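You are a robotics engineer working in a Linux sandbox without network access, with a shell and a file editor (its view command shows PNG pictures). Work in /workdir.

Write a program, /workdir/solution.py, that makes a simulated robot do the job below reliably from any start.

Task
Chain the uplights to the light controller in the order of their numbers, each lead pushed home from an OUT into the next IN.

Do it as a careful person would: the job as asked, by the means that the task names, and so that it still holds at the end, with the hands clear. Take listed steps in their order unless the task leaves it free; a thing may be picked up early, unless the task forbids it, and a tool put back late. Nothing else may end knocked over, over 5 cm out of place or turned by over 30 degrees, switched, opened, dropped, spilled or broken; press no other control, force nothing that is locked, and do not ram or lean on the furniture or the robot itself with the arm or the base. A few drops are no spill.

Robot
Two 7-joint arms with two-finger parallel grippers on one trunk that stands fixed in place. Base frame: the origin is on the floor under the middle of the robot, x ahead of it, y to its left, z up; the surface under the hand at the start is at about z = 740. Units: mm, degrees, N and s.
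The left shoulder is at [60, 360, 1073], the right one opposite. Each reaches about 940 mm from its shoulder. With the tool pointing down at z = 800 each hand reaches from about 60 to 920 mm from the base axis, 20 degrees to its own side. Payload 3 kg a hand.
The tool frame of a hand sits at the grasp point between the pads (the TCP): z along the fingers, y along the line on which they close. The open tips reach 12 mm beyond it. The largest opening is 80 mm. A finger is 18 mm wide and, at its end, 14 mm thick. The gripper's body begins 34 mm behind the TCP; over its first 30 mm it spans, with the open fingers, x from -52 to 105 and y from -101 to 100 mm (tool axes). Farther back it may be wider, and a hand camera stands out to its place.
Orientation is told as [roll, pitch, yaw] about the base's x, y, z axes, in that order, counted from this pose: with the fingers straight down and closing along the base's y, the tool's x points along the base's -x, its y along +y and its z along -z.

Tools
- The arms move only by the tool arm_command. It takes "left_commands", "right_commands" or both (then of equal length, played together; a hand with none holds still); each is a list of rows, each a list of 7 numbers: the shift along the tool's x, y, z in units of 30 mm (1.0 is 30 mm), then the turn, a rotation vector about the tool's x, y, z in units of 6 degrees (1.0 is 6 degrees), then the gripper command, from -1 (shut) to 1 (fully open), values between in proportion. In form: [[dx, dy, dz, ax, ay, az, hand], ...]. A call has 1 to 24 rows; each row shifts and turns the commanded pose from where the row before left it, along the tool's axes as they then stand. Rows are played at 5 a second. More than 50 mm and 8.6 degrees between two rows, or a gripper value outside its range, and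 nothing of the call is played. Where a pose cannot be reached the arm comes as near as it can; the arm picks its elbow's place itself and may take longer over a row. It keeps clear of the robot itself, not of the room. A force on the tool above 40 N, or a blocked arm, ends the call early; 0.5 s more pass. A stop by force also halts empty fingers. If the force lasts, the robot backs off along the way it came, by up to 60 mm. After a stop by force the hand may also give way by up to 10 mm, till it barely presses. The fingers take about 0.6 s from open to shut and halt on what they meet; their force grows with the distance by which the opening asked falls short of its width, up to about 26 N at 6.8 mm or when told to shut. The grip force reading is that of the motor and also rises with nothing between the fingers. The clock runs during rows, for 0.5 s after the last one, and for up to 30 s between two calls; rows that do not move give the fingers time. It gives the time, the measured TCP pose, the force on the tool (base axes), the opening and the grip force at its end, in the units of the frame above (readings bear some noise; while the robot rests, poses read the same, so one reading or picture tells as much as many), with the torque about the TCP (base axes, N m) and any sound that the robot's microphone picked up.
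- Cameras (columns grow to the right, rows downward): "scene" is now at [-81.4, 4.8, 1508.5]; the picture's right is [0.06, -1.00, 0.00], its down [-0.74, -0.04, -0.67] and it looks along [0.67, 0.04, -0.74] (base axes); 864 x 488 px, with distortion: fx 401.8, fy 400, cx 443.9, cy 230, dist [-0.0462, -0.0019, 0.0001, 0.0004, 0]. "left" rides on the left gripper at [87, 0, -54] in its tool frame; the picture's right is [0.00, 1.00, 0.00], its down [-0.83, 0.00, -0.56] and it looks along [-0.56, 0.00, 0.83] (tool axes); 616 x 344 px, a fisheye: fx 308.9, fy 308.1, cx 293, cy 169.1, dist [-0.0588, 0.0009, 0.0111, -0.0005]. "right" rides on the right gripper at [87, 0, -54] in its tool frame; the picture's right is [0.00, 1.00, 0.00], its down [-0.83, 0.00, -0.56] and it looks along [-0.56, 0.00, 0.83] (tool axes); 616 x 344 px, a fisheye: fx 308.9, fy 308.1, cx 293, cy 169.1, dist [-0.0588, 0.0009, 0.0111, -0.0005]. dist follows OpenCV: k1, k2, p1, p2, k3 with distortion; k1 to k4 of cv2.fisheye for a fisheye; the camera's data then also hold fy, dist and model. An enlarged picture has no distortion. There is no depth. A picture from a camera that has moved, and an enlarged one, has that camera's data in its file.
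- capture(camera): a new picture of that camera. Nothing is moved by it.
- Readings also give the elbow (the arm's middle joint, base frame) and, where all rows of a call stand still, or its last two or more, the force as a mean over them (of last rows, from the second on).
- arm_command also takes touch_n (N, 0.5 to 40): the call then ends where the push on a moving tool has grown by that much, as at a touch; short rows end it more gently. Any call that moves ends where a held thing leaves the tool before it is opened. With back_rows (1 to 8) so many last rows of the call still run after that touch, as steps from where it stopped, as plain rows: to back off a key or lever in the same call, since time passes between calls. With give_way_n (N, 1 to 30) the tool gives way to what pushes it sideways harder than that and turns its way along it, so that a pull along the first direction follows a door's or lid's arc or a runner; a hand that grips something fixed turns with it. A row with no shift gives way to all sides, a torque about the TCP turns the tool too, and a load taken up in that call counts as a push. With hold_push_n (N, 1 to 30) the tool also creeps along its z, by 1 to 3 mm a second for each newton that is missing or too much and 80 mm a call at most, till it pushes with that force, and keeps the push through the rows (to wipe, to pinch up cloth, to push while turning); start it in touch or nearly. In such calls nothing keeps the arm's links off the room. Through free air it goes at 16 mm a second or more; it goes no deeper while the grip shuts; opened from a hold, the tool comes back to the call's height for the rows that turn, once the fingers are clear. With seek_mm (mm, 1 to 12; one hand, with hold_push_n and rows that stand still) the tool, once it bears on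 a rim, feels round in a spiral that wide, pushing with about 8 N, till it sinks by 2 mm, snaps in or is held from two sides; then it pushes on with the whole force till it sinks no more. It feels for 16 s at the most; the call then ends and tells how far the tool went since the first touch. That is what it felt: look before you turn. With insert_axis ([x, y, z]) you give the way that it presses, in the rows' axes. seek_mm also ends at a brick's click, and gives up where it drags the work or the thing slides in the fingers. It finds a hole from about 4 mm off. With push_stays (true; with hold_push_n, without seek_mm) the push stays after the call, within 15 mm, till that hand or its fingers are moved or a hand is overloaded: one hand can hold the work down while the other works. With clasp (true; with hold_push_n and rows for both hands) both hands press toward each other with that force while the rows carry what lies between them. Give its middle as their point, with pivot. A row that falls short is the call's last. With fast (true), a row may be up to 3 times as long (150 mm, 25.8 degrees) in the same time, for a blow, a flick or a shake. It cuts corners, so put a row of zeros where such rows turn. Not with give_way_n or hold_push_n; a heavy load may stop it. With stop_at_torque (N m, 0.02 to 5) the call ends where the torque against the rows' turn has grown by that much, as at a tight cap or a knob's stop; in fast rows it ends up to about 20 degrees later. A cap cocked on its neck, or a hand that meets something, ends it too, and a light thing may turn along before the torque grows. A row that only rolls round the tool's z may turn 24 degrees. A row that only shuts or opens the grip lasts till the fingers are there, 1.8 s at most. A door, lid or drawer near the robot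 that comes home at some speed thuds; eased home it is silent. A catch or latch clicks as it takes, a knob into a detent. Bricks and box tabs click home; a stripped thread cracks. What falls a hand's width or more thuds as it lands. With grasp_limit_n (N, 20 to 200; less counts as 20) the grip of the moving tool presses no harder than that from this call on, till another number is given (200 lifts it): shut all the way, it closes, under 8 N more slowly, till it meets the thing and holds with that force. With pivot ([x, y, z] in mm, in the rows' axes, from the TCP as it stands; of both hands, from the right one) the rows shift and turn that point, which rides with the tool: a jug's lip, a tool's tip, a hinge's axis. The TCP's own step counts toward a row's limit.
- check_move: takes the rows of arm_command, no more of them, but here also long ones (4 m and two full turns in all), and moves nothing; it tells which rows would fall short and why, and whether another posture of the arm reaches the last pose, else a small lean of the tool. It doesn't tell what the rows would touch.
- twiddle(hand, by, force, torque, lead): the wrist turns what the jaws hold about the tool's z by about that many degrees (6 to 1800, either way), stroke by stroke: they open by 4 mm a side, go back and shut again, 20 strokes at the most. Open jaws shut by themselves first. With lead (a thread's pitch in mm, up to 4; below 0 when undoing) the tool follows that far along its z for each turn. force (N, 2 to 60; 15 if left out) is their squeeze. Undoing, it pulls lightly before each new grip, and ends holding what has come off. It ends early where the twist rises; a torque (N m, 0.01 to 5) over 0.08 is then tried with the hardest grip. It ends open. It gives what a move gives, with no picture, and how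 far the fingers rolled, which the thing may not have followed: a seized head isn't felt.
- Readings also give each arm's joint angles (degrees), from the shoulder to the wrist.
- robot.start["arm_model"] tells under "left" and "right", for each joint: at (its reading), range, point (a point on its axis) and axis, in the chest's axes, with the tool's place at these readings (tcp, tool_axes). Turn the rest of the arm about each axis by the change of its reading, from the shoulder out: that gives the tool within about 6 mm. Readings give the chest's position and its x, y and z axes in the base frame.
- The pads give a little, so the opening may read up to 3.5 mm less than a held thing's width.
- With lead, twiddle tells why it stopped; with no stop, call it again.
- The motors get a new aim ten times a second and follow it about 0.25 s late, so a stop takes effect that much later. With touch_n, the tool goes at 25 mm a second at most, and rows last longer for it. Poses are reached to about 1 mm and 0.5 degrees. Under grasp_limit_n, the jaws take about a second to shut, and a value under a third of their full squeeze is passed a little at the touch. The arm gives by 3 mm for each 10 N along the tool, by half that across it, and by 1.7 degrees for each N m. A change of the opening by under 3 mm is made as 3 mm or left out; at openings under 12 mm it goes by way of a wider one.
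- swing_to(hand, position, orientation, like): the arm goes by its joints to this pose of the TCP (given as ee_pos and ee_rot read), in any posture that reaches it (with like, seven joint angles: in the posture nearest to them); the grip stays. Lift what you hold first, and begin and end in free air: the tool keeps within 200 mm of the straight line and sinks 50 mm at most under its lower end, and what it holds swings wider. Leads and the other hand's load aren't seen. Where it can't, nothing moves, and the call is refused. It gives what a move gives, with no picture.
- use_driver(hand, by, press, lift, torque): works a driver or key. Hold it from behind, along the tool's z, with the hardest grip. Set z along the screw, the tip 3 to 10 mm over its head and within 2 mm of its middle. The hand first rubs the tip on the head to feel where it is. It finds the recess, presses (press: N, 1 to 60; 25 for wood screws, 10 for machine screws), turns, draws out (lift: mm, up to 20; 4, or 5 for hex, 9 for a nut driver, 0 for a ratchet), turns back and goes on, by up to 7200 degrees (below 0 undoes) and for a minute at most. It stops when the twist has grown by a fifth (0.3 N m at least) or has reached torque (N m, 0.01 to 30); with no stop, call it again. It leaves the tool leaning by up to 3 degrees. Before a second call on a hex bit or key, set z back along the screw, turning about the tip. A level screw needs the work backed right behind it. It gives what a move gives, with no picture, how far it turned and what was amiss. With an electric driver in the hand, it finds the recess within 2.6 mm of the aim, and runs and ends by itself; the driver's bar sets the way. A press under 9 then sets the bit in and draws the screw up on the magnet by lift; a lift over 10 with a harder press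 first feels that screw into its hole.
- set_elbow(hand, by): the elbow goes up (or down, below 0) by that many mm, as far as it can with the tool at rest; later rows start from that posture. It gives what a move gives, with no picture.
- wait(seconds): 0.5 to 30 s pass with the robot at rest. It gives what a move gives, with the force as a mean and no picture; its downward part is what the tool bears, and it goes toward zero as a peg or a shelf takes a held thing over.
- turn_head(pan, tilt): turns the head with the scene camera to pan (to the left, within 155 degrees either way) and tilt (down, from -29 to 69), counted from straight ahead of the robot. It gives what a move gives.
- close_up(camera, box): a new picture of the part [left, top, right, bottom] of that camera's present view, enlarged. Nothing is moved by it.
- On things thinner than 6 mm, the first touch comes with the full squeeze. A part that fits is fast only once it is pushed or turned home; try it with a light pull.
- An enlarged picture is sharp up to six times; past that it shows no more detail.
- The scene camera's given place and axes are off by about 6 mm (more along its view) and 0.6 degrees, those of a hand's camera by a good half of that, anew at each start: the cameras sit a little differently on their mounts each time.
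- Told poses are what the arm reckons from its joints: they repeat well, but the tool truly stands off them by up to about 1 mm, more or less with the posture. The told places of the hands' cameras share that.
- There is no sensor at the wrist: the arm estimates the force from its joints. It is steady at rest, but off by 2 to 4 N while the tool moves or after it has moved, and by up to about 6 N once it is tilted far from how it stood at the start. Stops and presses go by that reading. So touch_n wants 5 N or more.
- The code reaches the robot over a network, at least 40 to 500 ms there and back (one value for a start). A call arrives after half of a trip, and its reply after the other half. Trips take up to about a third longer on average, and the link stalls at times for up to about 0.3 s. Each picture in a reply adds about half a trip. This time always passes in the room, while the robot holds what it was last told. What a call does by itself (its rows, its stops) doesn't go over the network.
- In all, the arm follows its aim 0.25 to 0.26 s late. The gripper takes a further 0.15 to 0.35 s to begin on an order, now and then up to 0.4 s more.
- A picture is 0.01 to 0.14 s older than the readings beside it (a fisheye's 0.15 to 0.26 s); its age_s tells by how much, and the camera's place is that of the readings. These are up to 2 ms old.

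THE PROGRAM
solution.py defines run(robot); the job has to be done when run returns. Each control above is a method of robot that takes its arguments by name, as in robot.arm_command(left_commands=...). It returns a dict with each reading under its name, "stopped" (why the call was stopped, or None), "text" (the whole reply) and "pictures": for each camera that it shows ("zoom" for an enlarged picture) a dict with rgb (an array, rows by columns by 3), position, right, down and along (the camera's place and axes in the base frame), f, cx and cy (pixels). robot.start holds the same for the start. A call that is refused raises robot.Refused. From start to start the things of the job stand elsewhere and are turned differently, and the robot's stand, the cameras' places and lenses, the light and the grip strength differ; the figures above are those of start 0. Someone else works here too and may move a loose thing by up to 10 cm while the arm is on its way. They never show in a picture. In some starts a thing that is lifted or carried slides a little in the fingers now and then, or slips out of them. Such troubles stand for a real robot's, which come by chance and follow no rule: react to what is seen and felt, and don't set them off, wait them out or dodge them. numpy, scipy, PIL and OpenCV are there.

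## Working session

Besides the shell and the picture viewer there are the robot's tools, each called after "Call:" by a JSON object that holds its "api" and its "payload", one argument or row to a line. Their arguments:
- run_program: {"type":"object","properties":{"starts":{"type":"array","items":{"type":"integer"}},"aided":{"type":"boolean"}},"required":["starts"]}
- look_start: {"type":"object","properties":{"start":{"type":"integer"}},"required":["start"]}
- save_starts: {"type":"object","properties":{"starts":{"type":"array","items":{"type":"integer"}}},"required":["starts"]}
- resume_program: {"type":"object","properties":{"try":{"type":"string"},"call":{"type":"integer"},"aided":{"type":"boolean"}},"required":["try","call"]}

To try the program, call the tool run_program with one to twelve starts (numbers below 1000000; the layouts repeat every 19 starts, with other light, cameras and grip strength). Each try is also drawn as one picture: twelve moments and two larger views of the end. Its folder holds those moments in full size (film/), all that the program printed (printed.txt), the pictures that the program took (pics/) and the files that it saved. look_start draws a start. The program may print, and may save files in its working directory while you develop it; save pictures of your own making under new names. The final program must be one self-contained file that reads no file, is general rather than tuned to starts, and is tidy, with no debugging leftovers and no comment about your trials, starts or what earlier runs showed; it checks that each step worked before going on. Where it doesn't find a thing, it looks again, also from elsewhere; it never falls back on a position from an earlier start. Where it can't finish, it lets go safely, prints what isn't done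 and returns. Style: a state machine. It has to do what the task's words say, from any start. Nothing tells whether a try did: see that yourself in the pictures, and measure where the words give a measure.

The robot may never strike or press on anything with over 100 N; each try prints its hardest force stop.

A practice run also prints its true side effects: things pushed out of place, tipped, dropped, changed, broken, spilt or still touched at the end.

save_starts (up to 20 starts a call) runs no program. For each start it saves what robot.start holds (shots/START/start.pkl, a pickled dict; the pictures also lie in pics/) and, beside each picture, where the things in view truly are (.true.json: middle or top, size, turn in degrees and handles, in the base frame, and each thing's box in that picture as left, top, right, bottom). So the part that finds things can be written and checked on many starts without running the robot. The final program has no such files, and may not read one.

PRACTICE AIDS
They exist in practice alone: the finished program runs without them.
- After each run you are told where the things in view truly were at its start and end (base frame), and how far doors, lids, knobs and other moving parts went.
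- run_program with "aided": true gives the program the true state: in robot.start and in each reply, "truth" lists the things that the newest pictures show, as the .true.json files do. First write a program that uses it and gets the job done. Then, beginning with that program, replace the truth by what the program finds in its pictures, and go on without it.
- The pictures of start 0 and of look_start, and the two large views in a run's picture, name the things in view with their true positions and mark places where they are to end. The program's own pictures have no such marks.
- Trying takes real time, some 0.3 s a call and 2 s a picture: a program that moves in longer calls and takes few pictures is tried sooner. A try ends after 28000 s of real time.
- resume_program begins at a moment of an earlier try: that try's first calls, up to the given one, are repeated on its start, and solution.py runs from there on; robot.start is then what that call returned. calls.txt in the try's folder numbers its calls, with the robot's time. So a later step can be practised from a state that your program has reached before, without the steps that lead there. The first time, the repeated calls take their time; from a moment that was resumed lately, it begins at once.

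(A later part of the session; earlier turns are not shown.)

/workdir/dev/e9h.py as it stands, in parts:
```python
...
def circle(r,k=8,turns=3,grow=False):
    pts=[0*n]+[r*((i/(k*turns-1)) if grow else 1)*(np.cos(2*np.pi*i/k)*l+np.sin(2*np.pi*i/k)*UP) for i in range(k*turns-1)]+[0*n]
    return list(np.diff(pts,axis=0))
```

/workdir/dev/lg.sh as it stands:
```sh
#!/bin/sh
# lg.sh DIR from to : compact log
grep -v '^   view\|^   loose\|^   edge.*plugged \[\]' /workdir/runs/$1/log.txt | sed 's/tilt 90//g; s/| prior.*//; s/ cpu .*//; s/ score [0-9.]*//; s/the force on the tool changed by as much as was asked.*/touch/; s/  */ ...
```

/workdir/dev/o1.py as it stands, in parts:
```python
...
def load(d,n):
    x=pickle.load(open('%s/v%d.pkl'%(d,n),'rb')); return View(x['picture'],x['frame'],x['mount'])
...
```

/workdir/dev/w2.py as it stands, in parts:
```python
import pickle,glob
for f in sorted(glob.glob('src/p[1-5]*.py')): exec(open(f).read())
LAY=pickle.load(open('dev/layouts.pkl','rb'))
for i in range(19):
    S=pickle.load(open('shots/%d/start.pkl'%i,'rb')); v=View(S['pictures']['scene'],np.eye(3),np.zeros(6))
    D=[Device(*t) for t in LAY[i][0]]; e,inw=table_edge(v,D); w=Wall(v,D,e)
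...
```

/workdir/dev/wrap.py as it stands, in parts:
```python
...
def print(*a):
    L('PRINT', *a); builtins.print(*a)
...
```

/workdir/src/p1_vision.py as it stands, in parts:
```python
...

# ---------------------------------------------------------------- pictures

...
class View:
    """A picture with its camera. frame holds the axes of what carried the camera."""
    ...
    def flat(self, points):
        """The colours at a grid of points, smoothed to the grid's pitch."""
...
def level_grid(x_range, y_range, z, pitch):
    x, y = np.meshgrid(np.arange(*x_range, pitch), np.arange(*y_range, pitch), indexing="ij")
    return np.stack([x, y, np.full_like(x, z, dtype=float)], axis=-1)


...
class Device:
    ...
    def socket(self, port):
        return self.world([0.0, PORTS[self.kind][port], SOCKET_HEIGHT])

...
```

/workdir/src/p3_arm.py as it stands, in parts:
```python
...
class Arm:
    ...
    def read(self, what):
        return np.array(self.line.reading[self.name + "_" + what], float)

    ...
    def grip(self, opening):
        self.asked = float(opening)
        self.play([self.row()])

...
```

```bash
cd /workdir; dev/lg.sh 020_start6 | grep -v '#[0-9]* d \|roll_and\|posture' | sed -n '30,85p'
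```

```text
 swing left [ 380.0 340.0 1200.0] J [1, -43, 2, 138, 1, 85, 2] off [0] dt 4.00
 devices 0:[726, 365] 7.2 () 1:[712, 32] 7.0 () 2:[694, 199] -1.3 () 3:[774, -115] -23.4 ()
 edge [414.6 117.6 740.1] wall -471.48 plugged [((0, 'OUT'), 'red', 0.74, 1.2)]
== plan #65 t 121.50
== inspect #65 t 121.50 left (1, 'IN') red J [1, -43, 2, 138, 1, 85, 2] op 23.70
 swing left [ 487.4 224.2 1010.0] J [108, 56, -103, 131, 49, 84, -44] off [2, 180] dt 10.90
 fit_plug [518.8 211.0 747.3] -23.94 share 0.96 moved [-1.9 -0.2 -0.0] pitch -0.00 dyaw -1.44 err [ 0.1 0.9 -0.7] yaw 0.1 
 best_grasp [494.3 221.9 747.3] -23.94 28.00 14.60 cost 0.00 gap 48.94 clear 13.80
 shifting False lifting 2 place [490.1 223.8 756.5]
== take #68 t 133.50 left (1, 'IN') red J [108, 56, -103, 130, 49, 84, -44] op 23.70
== aim #73 t 143.10 left (1, 'IN') red J [113, 60, -75, 154, 123, 47, -83] op 13.70
 locate_device uplight [713.1 31.9 739.0] 7.06 share 0.87 moved [ 0.8 -0.6 -1.0] 0.02 err [ 1.1 -0.4] yaw 0.1
 fit_plug [622.0 65.5 850.2] 6.31 share 0.86 moved [-0.9 -1.8 -0.0] pitch -0.06 dyaw -0.68 err [-1. -0.2 -0.8] yaw 0.3 
== enter #76 t 147.10 left (1, 'IN') red J [104, 68, -70, 121, 82, 35, -6] op 13.80
== push #80 t 155.00 left (1, 'IN') red J [90, 77, -64, 105, 86, 34, -6] op 13.70
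 ! arm_command #87 None snap
== let_go #87 t 171.20 left (1, 'IN') red J [83, 70, -57, 103, 76, 27, -4] op 13.90
== survey #89 t 175.30
 swing left [ 380.0 340.0 1200.0] J [1, -44, 2, 139, 1, 85, 2] off [0] dt 4.00
 devices 0:[726, 365] 7.2 () 1:[712, 32] 7.0 () 2:[694, 199] -1.3 () 3:[774, -115] -23.4 ()
 edge [414.6 125.8 740.1] wall -471.48 plugged [((0, 'OUT'), 'red', 0.74, 1.1), ((1, 'IN'), 'red', 0.85, 1.4)]
== plan #93 t 180.50
== inspect #93 t 180.50 right (1, 'OUT') blue J [6, -39, 14, 134, 9, 83, 16] op 80.00
 swing right [ 581.9 -55.5 1010.0] J [88, 46, -77, 99, 47, 84, 1] off [3, 96, 131, 49] dt 11.70
 fit_plug [612.5 -55.7 747.3] 0.68 share 0.84 moved [ 0.6 -0.2 -0.0] pitch -0.00 dyaw 0.68 err [0.5 1.2 0.3] yaw -0.3 
 best_grasp [585.6 -56.0 747.3] 0.68 28.00 14.60 cost 0.00 gap 46.89 clear 13.80
 shifting False lifting 2 place [581.0 -56.1 756.5]
== take #96 t 193.30 right (1, 'OUT') blue J [88, 46, -77, 99, 47, 84, 1] op 80.00
== aim #102 t 204.20 right (1, 'OUT') blue J [102, 58, -60, 125, 88, 22, -20] op 13.50
 locate_device uplight [714.2 33.4 738.2] 6.93 share 0.80 moved [ 1.9 0.9 -1.9] -0.08 err [2.2 0.9] yaw -0.1
 fit_plug [634.2 -21.7 852.5] 6.67 share 0.76 moved [ 1.2 1.1 -0.7] pitch 0.29 dyaw -0.18 err [ 0.4 1.5 -1.5] yaw -0.3 
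== enter #105 t 206.80 right (1, 'OUT') blue J [97, 58, -62, 117, 81, 27, -21] op 13.50
== push #109 t 214.80 right (1, 'OUT') blue J [84, 70, -56, 99, 82, 28, -18] op 13.50
 ! arm_command #116 None snap
== let_go #116 t 231.20 right (1, 'OUT') blue J [78, 66, -51, 96, 73, 24, -15] op 13.70
== survey #118 t 235.70
 swing right [ 380.0 -211.5 1200.0] J [6, -39, 14, 134, 9, 84, 16] off [0] dt 3.40
 devices 0:[726, 365] 7.2 () 1:[712, 32] 7.0 () 2:[694, 199] -1.3 () 3:[774, -115] -23.4 ()
 edge [414.6 125.8 740.1] wall -471.48 plugged [((0, 'OUT'), 'red', 0.75, 1.1), ((1, 'IN'), 'red', 0.85, 1.3), ((1, 'OUT'), 'blue', 0.91, -0.5)]
== plan #122 t 240.30
== inspect #122 t 240.30 left (2, 'IN') blue J [1, -44, 2, 139, 1, 85, 2] op 23.80
 swing left [ 565.9 142.5 1010.0] J [93, 42, -84, 112, 44, 80, -8] off [3, 44, 138] dt 12.20
 fit_plug [598.1 142.8 747.3] -2.61 share 0.84 moved [ 0.7 -1.2 -0.0] pitch -0.00 dyaw -2.61 err [ 1.1 0.2 -0.7] yaw 0.4 
 best_grasp None [(True, 0, 14), (True, 0, 14), (True, 0, 14), (True, 0, 14), (True, 0, 14)]
 best_grasp [576.1 143.8 747.3] -2.61 0.00 14.60 cost 0.00 gap 3.12 clear 48.30
 free_spot [613.1 22.8 747.3] -2.52
 shifting True lifting 2 place [591.1 23.8 753.8]
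== take #125 t 253.60 left (2, 'IN') blue J [93, 42, -84, 112, 44, 80, -8] op 23.80
== lay_down #130 t 262.80 left (2, 'IN') blue J [88, 52, -65, 123, 65, 52, -20] op 13.80
 ! arm_command #133 stopped in row 8 (left hand): touch
== let_go #133 t 268.80 left (2, 'IN') blue J [82, 64, -56, 103, 67, 53, -7] op 13.70
== survey #135 t 273.30
 swing left [ 380.0 340.0 1200.0] J [1, -44, 2, 138, 1, 85, 2] off [0] dt 3.60
PRINT Setback in survey: not all devices are in view
== recover #138 t 278.20
== survey #138 t 278.20
```

View /workdir/runs/020_start6/film.png

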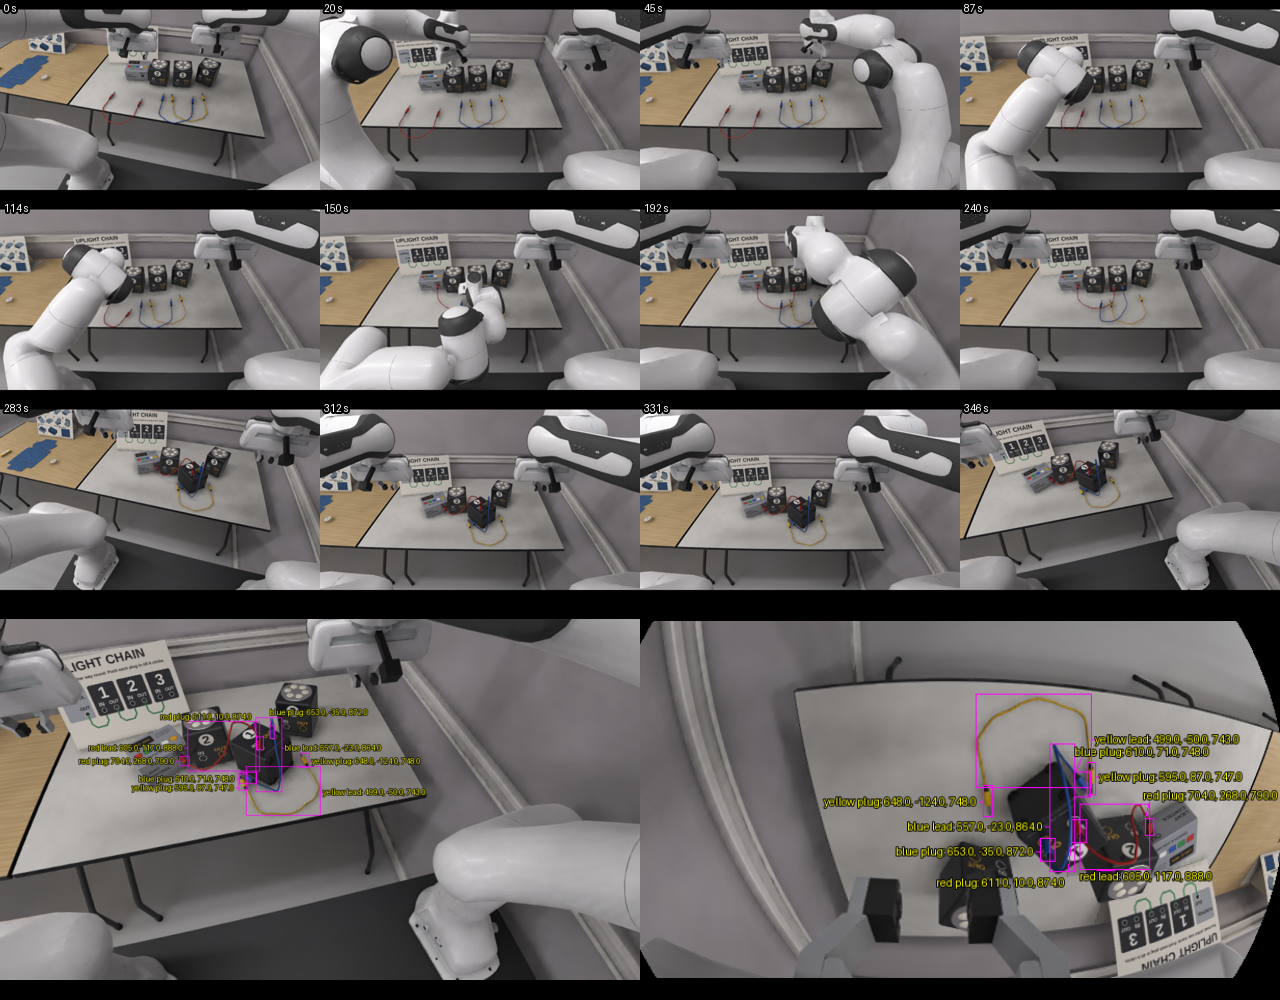

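```bash
cd /workdir && grep -n "view\|== " runs/020_start6/log.txt | sed -n '/inspect #122/,+3p'; ls runs/020_start6/film; python3 -c "
import cv2,numpy as np
a=cv2.imread('/workdir/runs/020_start6/v25.jpg'); b=cv2.imread('/workdir/runs/020_start6/v23.jpg'); c=cv2.imread('/workdir/runs/020_start6/v26.jpg')
print(a.shape,b.shape,c.shape)
o=np.zeros((972,1480,3),np.uint8); o[:a.shape[0],:a.shape[1]]=a; o[:486,616:]=b; o[486:,616:]=c[:486]
cv2.imwrite('/workdir/v/a.png',o)"
```

```text
157:== inspect #122 t 240.30 left (2, 'IN') blue J [1, -44, 2, 139, 1, 85, 2] op 23.80
159:   view 25
165:== take #125 t 253.60 left (2, 'IN') blue J [93, 42, -84, 112, 44, 80, -8] op 23.80
166:== lay_down #130 t 262.80 left (2, 'IN') blue J [88, 52, -65, 123, 65, 52, -20] op 13.80
00_0s.png
01_20s.png
02_45s.png
03_87s.png
04_114s.png
05_150s.png
06_192s.png
07_240s.png
08_283s.png
09_312s.png
10_331s.png
11_346s.png
(616, 616, 3) (486, 864, 3) (486, 864, 3)
```

View /workdir/v/a.png

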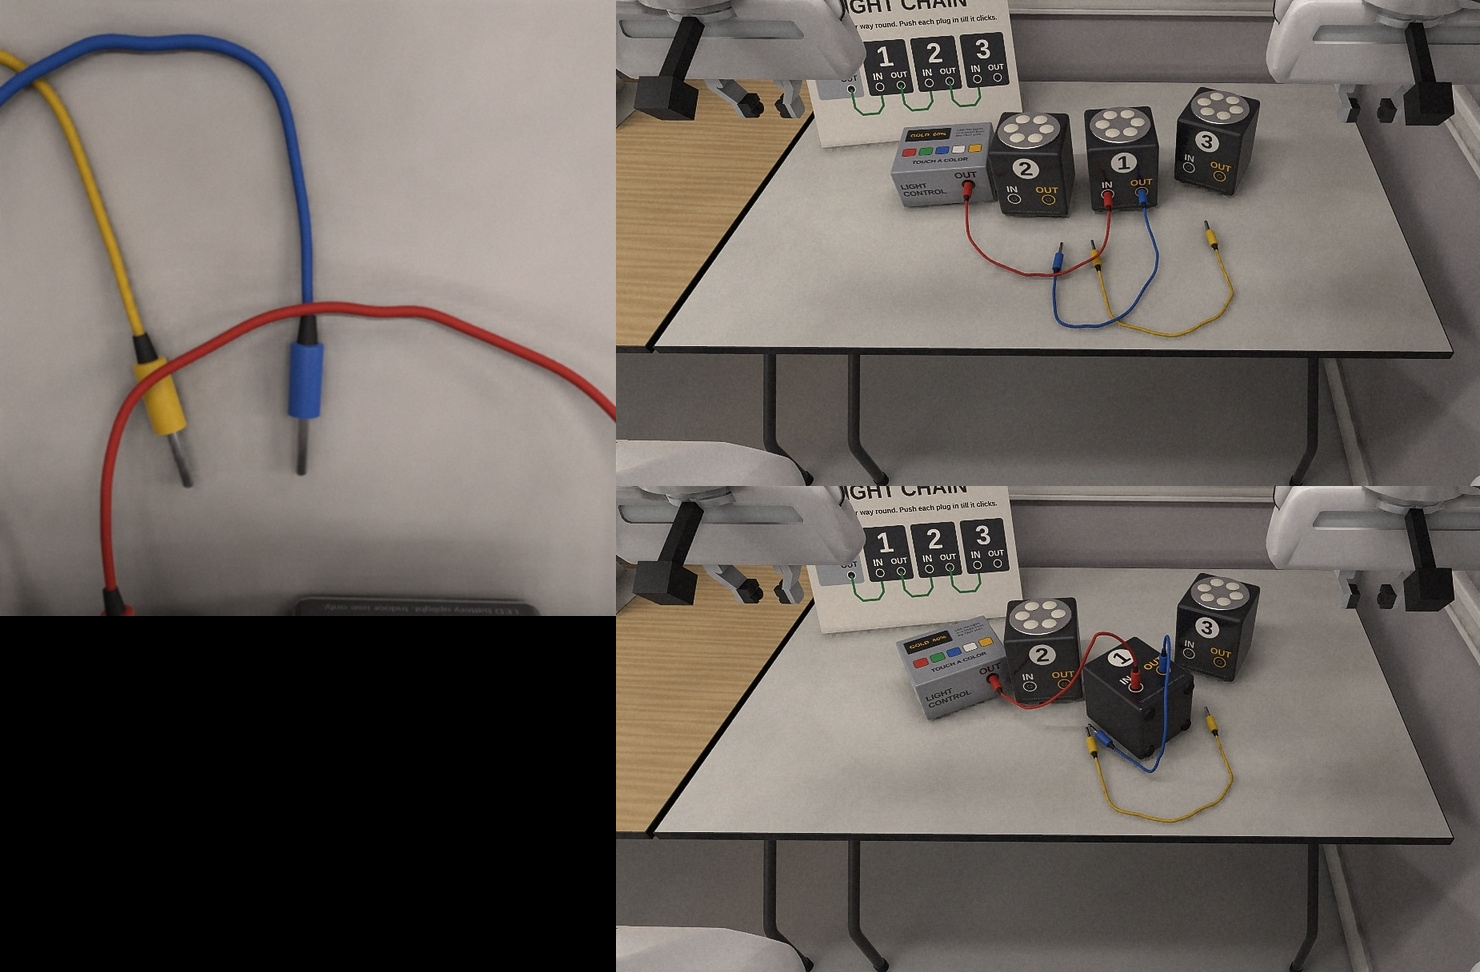

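```bash
cd /workdir && dev/lg.sh 020_start4 | grep -v '#[0-9]* d \|roll_and\|posture\|swing' | sed -n '20,75p' | cut -c1-170; grep -n "view\|== " runs/020_start4/log.txt | grep -A1 "== inspect\|== aim\|== survey" | grep view | head -24 | tr '\n' ' '
```

```text
== enter #47 t 81.30 left (0, 'OUT') red J [93, 67, -68, 129, 110, 38, -52] op 13.40
== push #50 t 88.40 left (0, 'OUT') red J [86, 73, -64, 112, 102, 37, -38] op 13.40
 ! arm_command #57 None snap
== let_go #57 t 104.10 left (0, 'OUT') red J [81, 70, -61, 109, 98, 33, -38] op 13.40
== survey #59 t 107.90
 devices 0:[716, 180] -3.9 () 1:[710, -143] -8.7 () 2:[745, -5] 2.7 () 3:[787, -330] -4.0 ()
 edge [415.8 -68.8 740.1] wall -678.20 plugged [((0, 'OUT'), 'red', 0.77, 0.4)]
== plan #63 t 112.60
== inspect #63 t 112.60 right (1, 'IN') red J [1, -43, 2, 138, 1, 85, 2] op 80.00
 fit_plug [633.7 123.0 747.3] 56.92 share 0.86 moved [-0.8 -0.9 -0.0] pitch -0.00 dyaw -3.08 err [-0.2 -1.2 -0.7] yaw -0.1 
 best_grasp [619.0 100.5 747.3] 56.92 28.00 14.60 cost 0.00 gap 48.55 clear 13.80
 shifting False lifting 2 place [616.5 96.6 756.5]
== take #66 t 123.60 right (1, 'IN') red J [91, 49, -72, 91, 48, 76, -40] op 80.00
== aim #72 t 133.00 right (1, 'IN') red J [85, 55, -50, 103, 92, 36, -77] op 13.40
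 locate_device uplight [ 710.9 -144.2 739.0] -8.75 share 0.79 moved [ 0.5 -1.0 -1.1] -0.02 err [ 0.7 -0.7] yaw 0.3
 fit_plug [633.9 -85.4 852.9] -8.86 share 0.88 moved [-0.1 1.1 0.2] pitch -0.24 dyaw 0.04 err [ 0. -0.3 -1. ] yaw 0.1 
== enter #75 t 136.70 right (1, 'IN') red J [98, 60, -65, 122, 75, 27, -4] op 13.40
== push #79 t 144.60 right (1, 'IN') red J [82, 67, -57, 108, 82, 25, -12] op 13.40
 ! arm_command #87 None snap
== let_go #87 t 162.60 right (1, 'IN') red J [70, 57, -44, 108, 64, 15, -4] op 13.10
== survey #89 t 166.70
 devices 0:[716, 180] -3.9 () 1:[710, -143] -8.7 () 2:[745, -5] 2.7 () 3:[787, -330] -4.0 ()
 edge [415.8 -68.8 740.1] wall -678.20 plugged [((0, 'OUT'), 'red', 0.77, 0.3), ((1, 'IN'), 'red', 0.85, 1.2)]
== plan #93 t 171.60
== inspect #93 t 171.60 right (1, 'OUT') blue J [1, -43, 2, 139, 1, 85, 2] op 23.40
 fit_plug [ 597.4 -290.8 747.3] -6.69 share 0.84 moved [-0.4 0.5 -0.0] pitch -0.00 dyaw 0.81 err [-0.4 -1. -0.7] yaw -0.7 tilt 88 
 best_grasp None [(True, 0, 14), (True, 0, 14), (True, 0, 14), (True, 0, 14), (True, 0, 14)]
 best_grasp [ 545.8 -284.4 747.3] -7.02 0.00 5.00 cost 3.30 gap 0.86 clear 48.30
 free_spot [ 612.4 -335.8 747.3] -3.48
 shifting True lifting 2 place [ 560.6 -332.3 753.8]
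== take #96 t 183.70 right (1, 'OUT') blue J [88, 42, -91, 119, 43, 79, -16] op 23.40
== lay_down #102 t 193.30 right (1, 'OUT') blue J [84, 48, -69, 136, 68, 48, -28] op 2.90
== let_go #104 t 197.40 right (1, 'OUT') blue J [67, 56, -58, 128, 76, 46, -41] op 2.90
== survey #106 t 201.30
 devices 0:[716, 180] -3.9 () 1:[710, -143] -8.7 () 2:[745, -5] 2.7 () 3:[787, -330] -4.0 ()
 edge [415.8 -68.8 740.1] wall -678.20 plugged [((0, 'OUT'), 'red', 0.77, 0.4), ((1, 'IN'), 'red', 0.85, 1.2)]
== plan #110 t 206.50
== inspect #110 t 206.50 right (1, 'OUT') blue J [1, -43, 2, 138, 1, 85, 2] op 24.00
 fit_plug [ 612.6 -335.7 747.3] -4.22 share 0.82 moved [-0.9 1.5 -0.0] pitch -0.00 dyaw 3.28 err [-0.3 -1.2 -0.7] yaw -0.2 
 best_grasp [ 585.8 -333.7 747.3] -4.22 28.00 14.60 cost 0.00 gap 38.85 clear 13.80
 shifting False lifting 2 place [ 581.2 -333.4 756.5]
== take #113 t 217.80 right (1, 'OUT') blue J [80, 49, -92, 117, 46, 83, -31] op 24.00
== aim #118 t 226.80 right (1, 'OUT') blue J [87, 58, -68, 141, 116, 35, -65] op 13.10
 locate_device uplight [ 711.3 -144.6 738.6] -8.83 share 0.77 moved [ 0.9 -1.3 -1.6] -0.10 err [ 1. -1.2] yaw 0.2
 fit_plug [ 618.7 -173.8 852.7] -8.67 share 0.86 moved [-0.6 0.7 -0.9] pitch 0.32 dyaw 0.10 err [-0.2 0.2 -1.3] yaw -0.7 tilt 91 
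== enter #121 t 230.40 right (1, 'OUT') blue J [98, 57, -68, 130, 89, 26, -23] op 13.40
 ! arm_command #124 stopped in row 10 (right hand): touch
== push #124 t 237.20 right (1, 'OUT') blue J [83, 68, -60, 115, 92, 27, -24] op 13.40
 ! arm_command #135 None snap
== let_go #135 t 261.90 right (1, 'OUT') blue J [62, 50, -38, 114, 63, 8, -13] op 13.40
== survey #137 t 266.20
 devices 0:[716, 180] -3.9 () 1:[710, -143] -8.7 () 2:[745, -5] 2.7 () 3:[787, -330] -4.0 ()
 edge [415.8 -68.8 740.1] wall -678.20 plugged [((0, 'OUT'), 'red', 0.77, 0.3), ((1, 'IN'), 'red', 0.85, 1.1), ((1, 'OUT'), 'blue', 0.9, -0.1)]
== plan #141 t 270.90
== inspect #141 t 270.90 left (2, 'IN') blue J [1, -43, 2, 138, 1, 85, 2] op 23.40
 fit_plug [620.3 -80.2 747.3] -37.12 share 1.00 moved [ 0.3 -0.1 -0.0] pitch 0.00 dyaw 0.38 err [ 2. 0.2 -0.7] yaw -0.1 
4:   view 1 31:   view 11 46:   view 13 52:   view 14 70:   view 15 84:   view 17 90:   view 18 109:   view 19 122:   view 21 133:   view 22 146:   view 24 152:   view 25 175:   view 26 187:   view 28 200:   view 29 213:   view 31 225:   view 32 238:   view 34 249:   view 35 262:   view 37 268:   view 38 279:   view 39 306:   view 42 318:   view 44 
```

View /workdir/runs/020_start4/film.png

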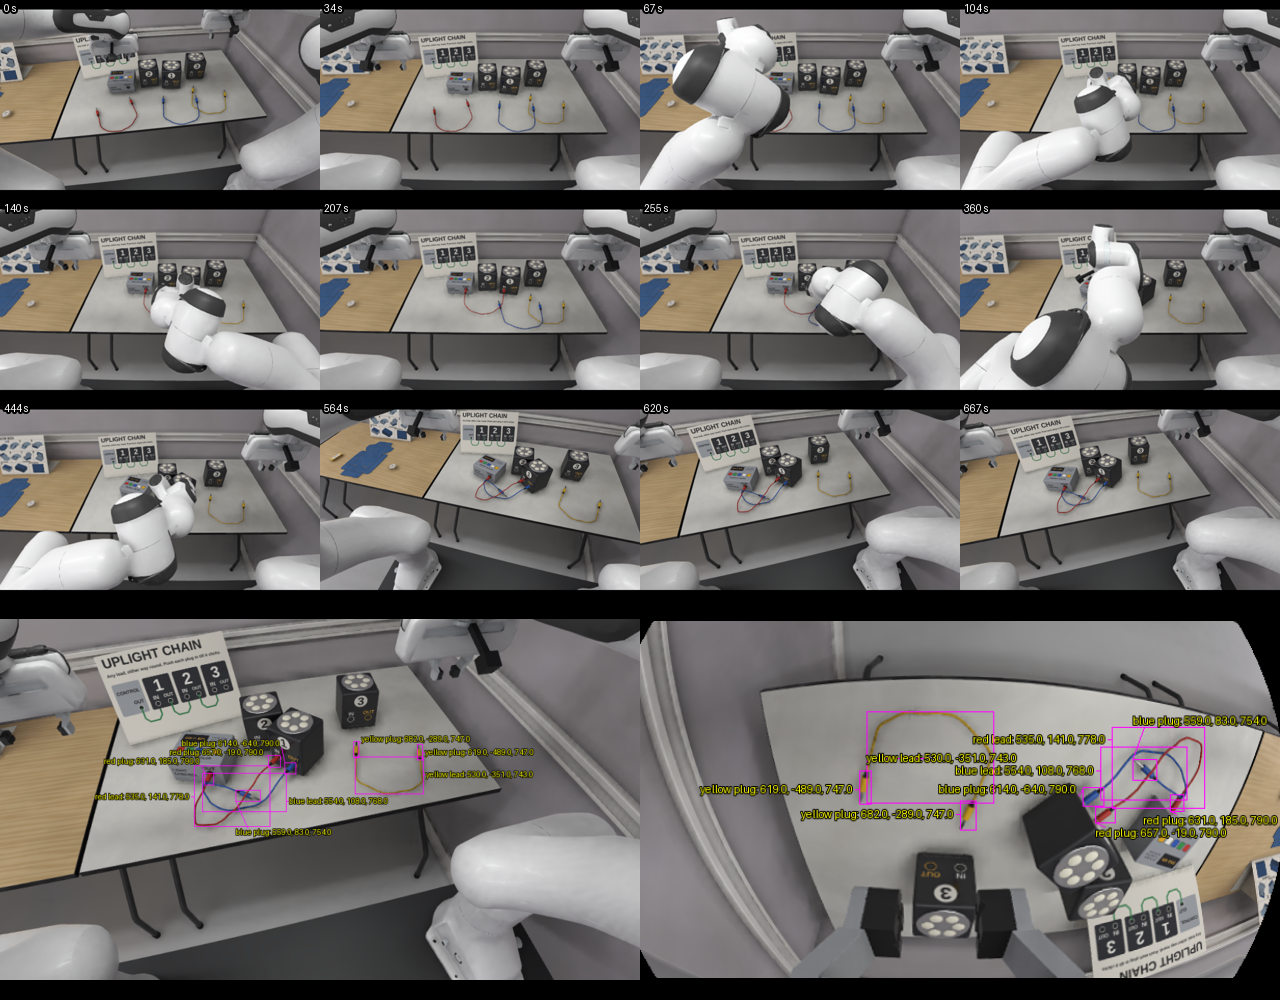

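```bash
cd /workdir && dev/lg.sh 020_start4 | grep -v '#[0-9]* d \|roll_and\|posture\|swing\|edge\|== plan\|== survey' | sed -n '/inspect #141/,$p' | head -42 | cut -c1-150; cat > dev/mv.py <<'E'
import sys,cv2,numpy as np
# mv.py DIR cols width n... : montage of views (n or n:x0,y0,x1,y1)
d,cols,sz=sys.argv[1],int(sys.argv[2]),int(sys.argv[3]); ims=[]
for n in sys.argv[4:]:
    k,_,box=n.partition(':'); a=cv2.imread('/workdir/runs/%s/v%s.jpg'%(d,k))
    if box: x0,y0,x1,y1=map(int,box.split(',')); a=a[y0:y1,x0:x1]
    elif a.shape[1]==864: a=a[40:400,200:680]
    s=sz/a.shape[1]; a=cv2.resize(a,None,fx=s,fy=s,interpolation=cv2.INTER_AREA if s<1 else cv2.INTER_CUBIC)[:,:sz]
    cv2.putText(a,k,(4,16),0,.5,(0,255,0),1); ims.append(a)
rows=[]
for i in range(0,len(ims),cols):
    r=ims[i:i+cols]; h=max(a.shape[0] for a in r); o=np.zeros((h,cols*sz,3),np.uint8)
    for j,a in enumerate(r): o[:a.shape[0],j*sz:j*sz+a.shape[1]]=a
    rows.append(o)
cv2.imwrite('/workdir/v/a.png',np.vstack(rows))
E
python3 dev/mv.py 020_start4 4 380 26 28 29 31 32 34 35 37 38 39 41 42
```

```text
== inspect #141 t 270.90 left (2, 'IN') blue J [1, -43, 2, 138, 1, 85, 2] op 23.40
 fit_plug [620.3 -80.2 747.3] -37.12 share 1.00 moved [ 0.3 -0.1 -0.0] pitch 0.00 dyaw 0.38 err [ 2. 0.2 -0.7] yaw -0.1 
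 best_grasp None [(True, 0, 14), (True, 0, 14), (True, 0, 14), (True, 0, 14), (True, 0, 14)]
 best_grasp [516.6 -13.6 747.3] -15.90 0.00 5.00 cost 6.00 gap 12.34 clear 48.30
 free_spot [665.3 -20.2 747.3] -3.48
 shifting True lifting 4 place [542.0 -22.3 753.8]
== take #144 t 281.60 left (2, 'IN') blue J [-1, 48, 59, 77, -37, 87, 20] op 23.40
 ! arm_command #150 None pop
== lay_down #150 t 293.10 left (2, 'IN') blue J [-27, 24, 60, 148, -49, 28, 60] op 3.50
 ! arm_command #152 stopped in row 8 (left hand): touch
== let_go #152 t 298.70 left (2, 'IN') blue J [1, 51, 38, 107, -48, 40, 86] op 3.50
 devices 0:[716, 180] -3.9 () 1:[704, -123] -24.7 () 2:[745, -5] 2.7 () 3:[787, -330] -4.0 ()
== inspect #158 t 306.50 right (1, 'OUT') blue J [1, -44, 2, 139, 1, 85, 2] op 23.70
 fit_plug [621.1 -37.5 747.3] 99.78 share 0.86 moved [-1.7 0.5 -0.0] pitch -0.01 dyaw 2.28 err [-1.3 0.9 -0.7] yaw -0.2 
 best_grasp None [(True, 0, -23), (True, 0, -22), (True, 0, -21), (True, 0, -17), (False, 0, -20)]
 best_grasp [618.4 -21.8 747.3] 99.78 0.00 6.40 cost 3.00 gap 8.97 clear 25.67
 free_spot [561.1 187.5 747.3] -7.43
 shifting True lifting 4 place [577.0 185.4 753.8]
== take #161 t 319.20 right (1, 'OUT') blue J [81, 44, -69, 93, 46, 82, 18] op 23.70
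== lay_down #166 t 331.10 right (1, 'OUT') blue J [67, 46, -43, 104, 42, 47, -97] op 4.80
 ! arm_command #169 stopped in row 8 (right hand): touch
== let_go #169 t 339.20 right (1, 'OUT') blue J [75, 74, -48, 66, 54, 61, 32] op 4.80
 devices 0:[655, 223] -20.1 () 1:[642, -46] -45.4 () 2:[745, -4] 2.4 () 3:[787, -330] -4.1 ()
== inspect #175 t 349.20 left (1, 'OUT') blue J [1, -44, 2, 139, 1, 85, 2] op 23.40
 fit_plug [494.7 95.3 747.3] -85.31 share 1.00 moved [ 1.1 -0.3 -0.0] pitch -0.00 dyaw -2.81 err [ 0.8 1.1 -0.7] yaw -0.3 
 best_grasp None [(True, 0, 14), (True, 0, 14), (True, 0, 14), (True, 0, 14), (True, 0, 14)]
 best_grasp [496.0 79.4 747.3] -85.31 0.00 6.40 cost 3.00 gap 6.54 clear 48.30
 free_spot [539.7 35.3 747.3] -16.61
 shifting True lifting 2 place [555.1 30.8 753.8]
== take #178 t 360.60 left (1, 'OUT') blue J [-66, -61, 80, 125, 51, 84, -69] op 23.40
== lay_down #184 t 370.50 left (1, 'OUT') blue J [-72, -60, 107, 130, 75, 60, -98] op 5.10
== let_go #186 t 376.20 left (1, 'OUT') blue J [-86, -75, 114, 109, 82, 63, -26] op 5.10
 devices 0:[655, 223] -20.2 () 1:[642, -46] -45.4 () 2:[745, -4] 2.3 () 3:[787, -330] -4.0 ()
== inspect #192 t 384.40 left (1, 'OUT') blue J [1, -44, 2, 139, 1, 85, 2] op 24.00
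 fit_plug [540.3 31.4 747.3] -33.94 share 1.00 moved [-0.0 1.2 -0.0] pitch -0.00 dyaw 3.56 err [1.6 0.3 0.3] yaw 0.1 
 best_grasp [518.0 46.5 747.3] -33.94 28.00 14.60 cost 0.00 gap 6.74 clear 13.80
 shifting False lifting 2 place [514.1 49.0 756.5]
== take #195 t 395.70 left (1, 'OUT') blue J [106, 47, -87, 112, 44, 82, -34] op 24.00
== aim #201 t 405.80 left (1, 'OUT') blue J [111, 52, -65, 135, 112, 32, -72] op 13.80
 locate_device uplight [641.9 -48.6 739.4] -45.44 share 0.61 moved [-0.0 -2.1 -0.6] -0.08 err [ 0.7 -1.1] yaw -0.4
 fit_plug [549.3 -16.8 851.5] -45.40 share 0.88 moved [-1.5 -0.3 -1.5] pitch -0.12 dyaw 0.10 err [ 0.8 -0.3 -0.5] yaw 0.6 
== enter #204 t 408.20 left (1, 'OUT') blue J [106, 52, -67, 127, 102, 39, -75] op 13.80
```

View /workdir/v/a.png

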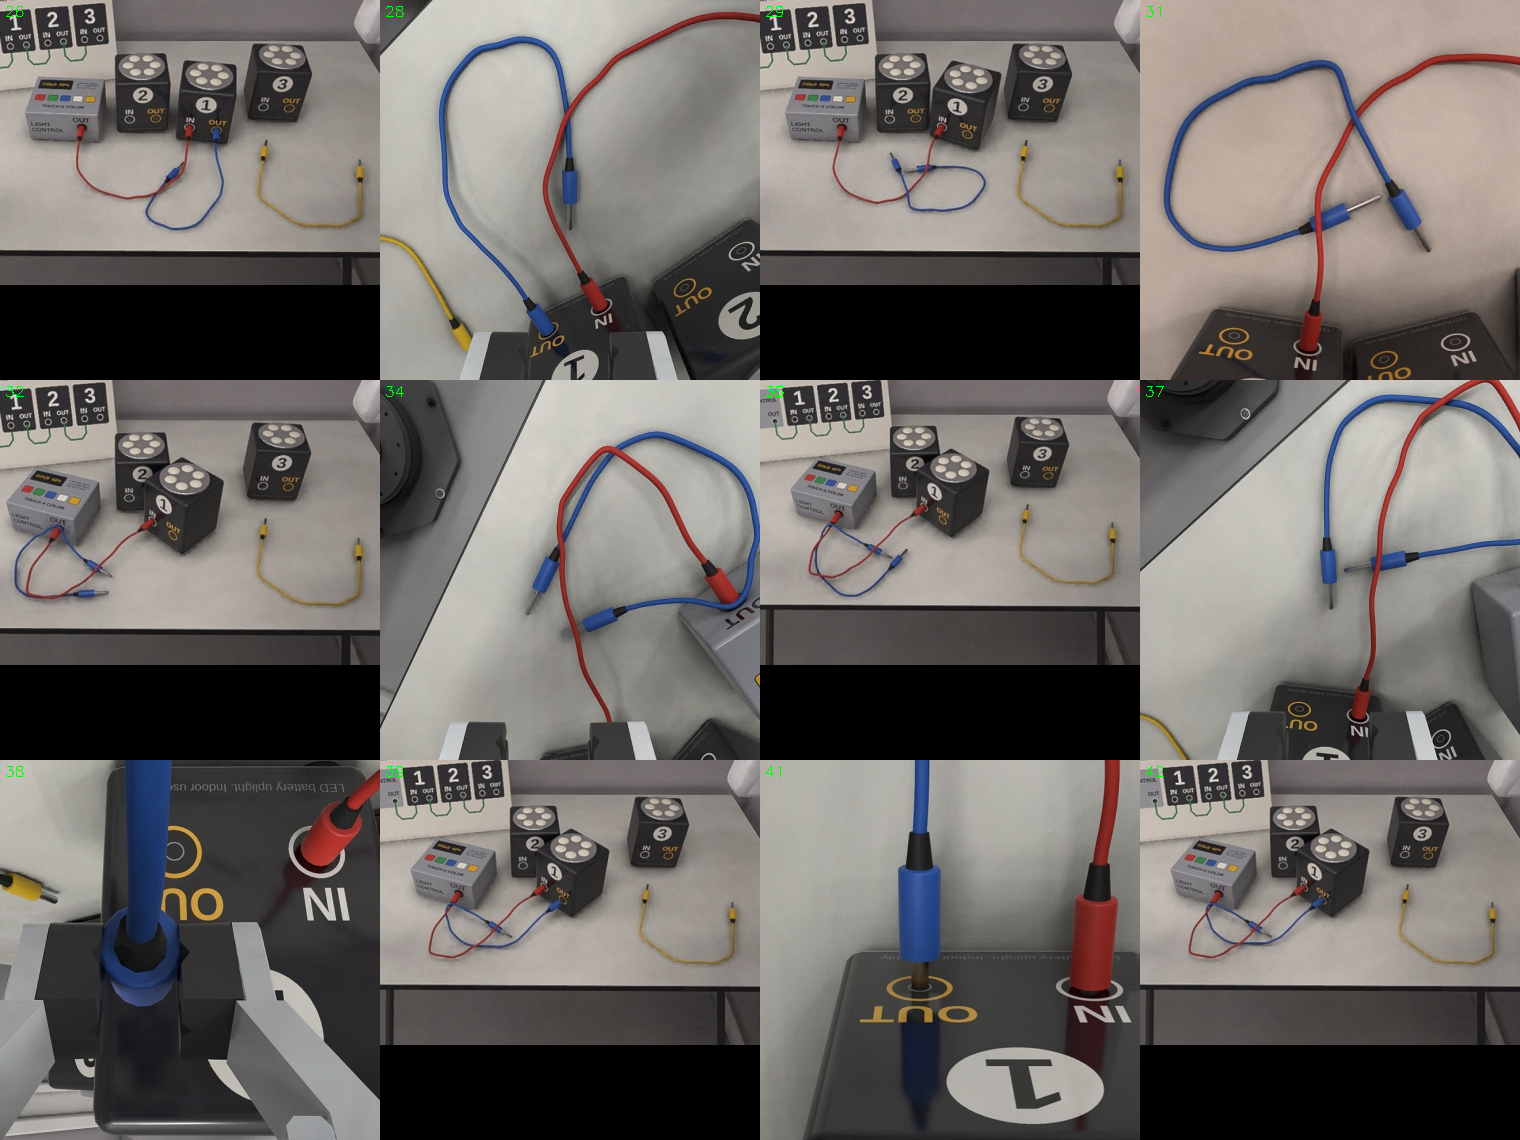

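```bash
cd /workdir
cat > dev/w3.py <<'E'
import pickle,glob,sys
for f in sorted(glob.glob('src/p[1-5]*.py')): exec(open(f).read())
LAY=pickle.load(open('dev/layouts.pkl','rb')); ims=[]
for i in map(int,sys.argv[1:]):
    S=pickle.load(open('shots/%d/start.pkl'%i,'rb')); v=View(S['pictures']['scene'],np.eye(3),np.zeros(6))
    D=[Device(*t) for t in LAY[i][0]]
    if len(D)<4: D+=[Device('uplight',D[1].origin-[0,155*k,0],0) for k in (1,2)]
    m=D[2].origin; p=1.9; x0,y0=m[0]-370,m[1]-480
    g=level_grid((x0,x0+480),(y0,y0+1000),744.,p)[::-1,::-1]
    a=np.uint8(np.clip(v.flat(g)/v.tint*1.15,0,255))[:,:,::-1].copy()
    px=lambda P:np.int32([(a.shape[1]-1-(q[1]-y0)/p,a.shape[0]-1-(q[0]-x0)/p) for q in P])
    C,U2,U1,U3=D
    for (d,e),col in(((C,U1),(0,0,255)),((U1,U2),(255,0,0))):
        A=d.socket('OUT')-44*d.inward; B=e.socket('IN')-44*e.inward; t=np.linspace(0,1,40)[:,None]
        for k in range(20,400,4):
            c=(1-t)**3*A+3*(1-t)**2*t*(A-k*d.inward)+3*(1-t)*t*t*(B-k*e.inward)+t**3*B
            if np.linalg.norm(np.diff(c,axis=0),axis=1).sum()>425: break
        for q in px(c): cv2.circle(a,tuple(map(int,q)),1,col,-1)
    cv2.putText(a,str(i),(4,16),0,.6,(0,255,0),2); ims.append(a)
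while len(ims)%3: ims.append(0*ims[0])
cv2.imwrite('v/a.png',np.vstack([np.hstack(ims[i:i+3]) for i in range(0,len(ims),3)]))
E
python3 dev/w3.py 0 1 2 3 4 5 6 7 8 9 10 11; cp v/a.png v/b.png; python3 dev/w3.py 12 13 14 15 16 17 18
```

```text
(no output)
```

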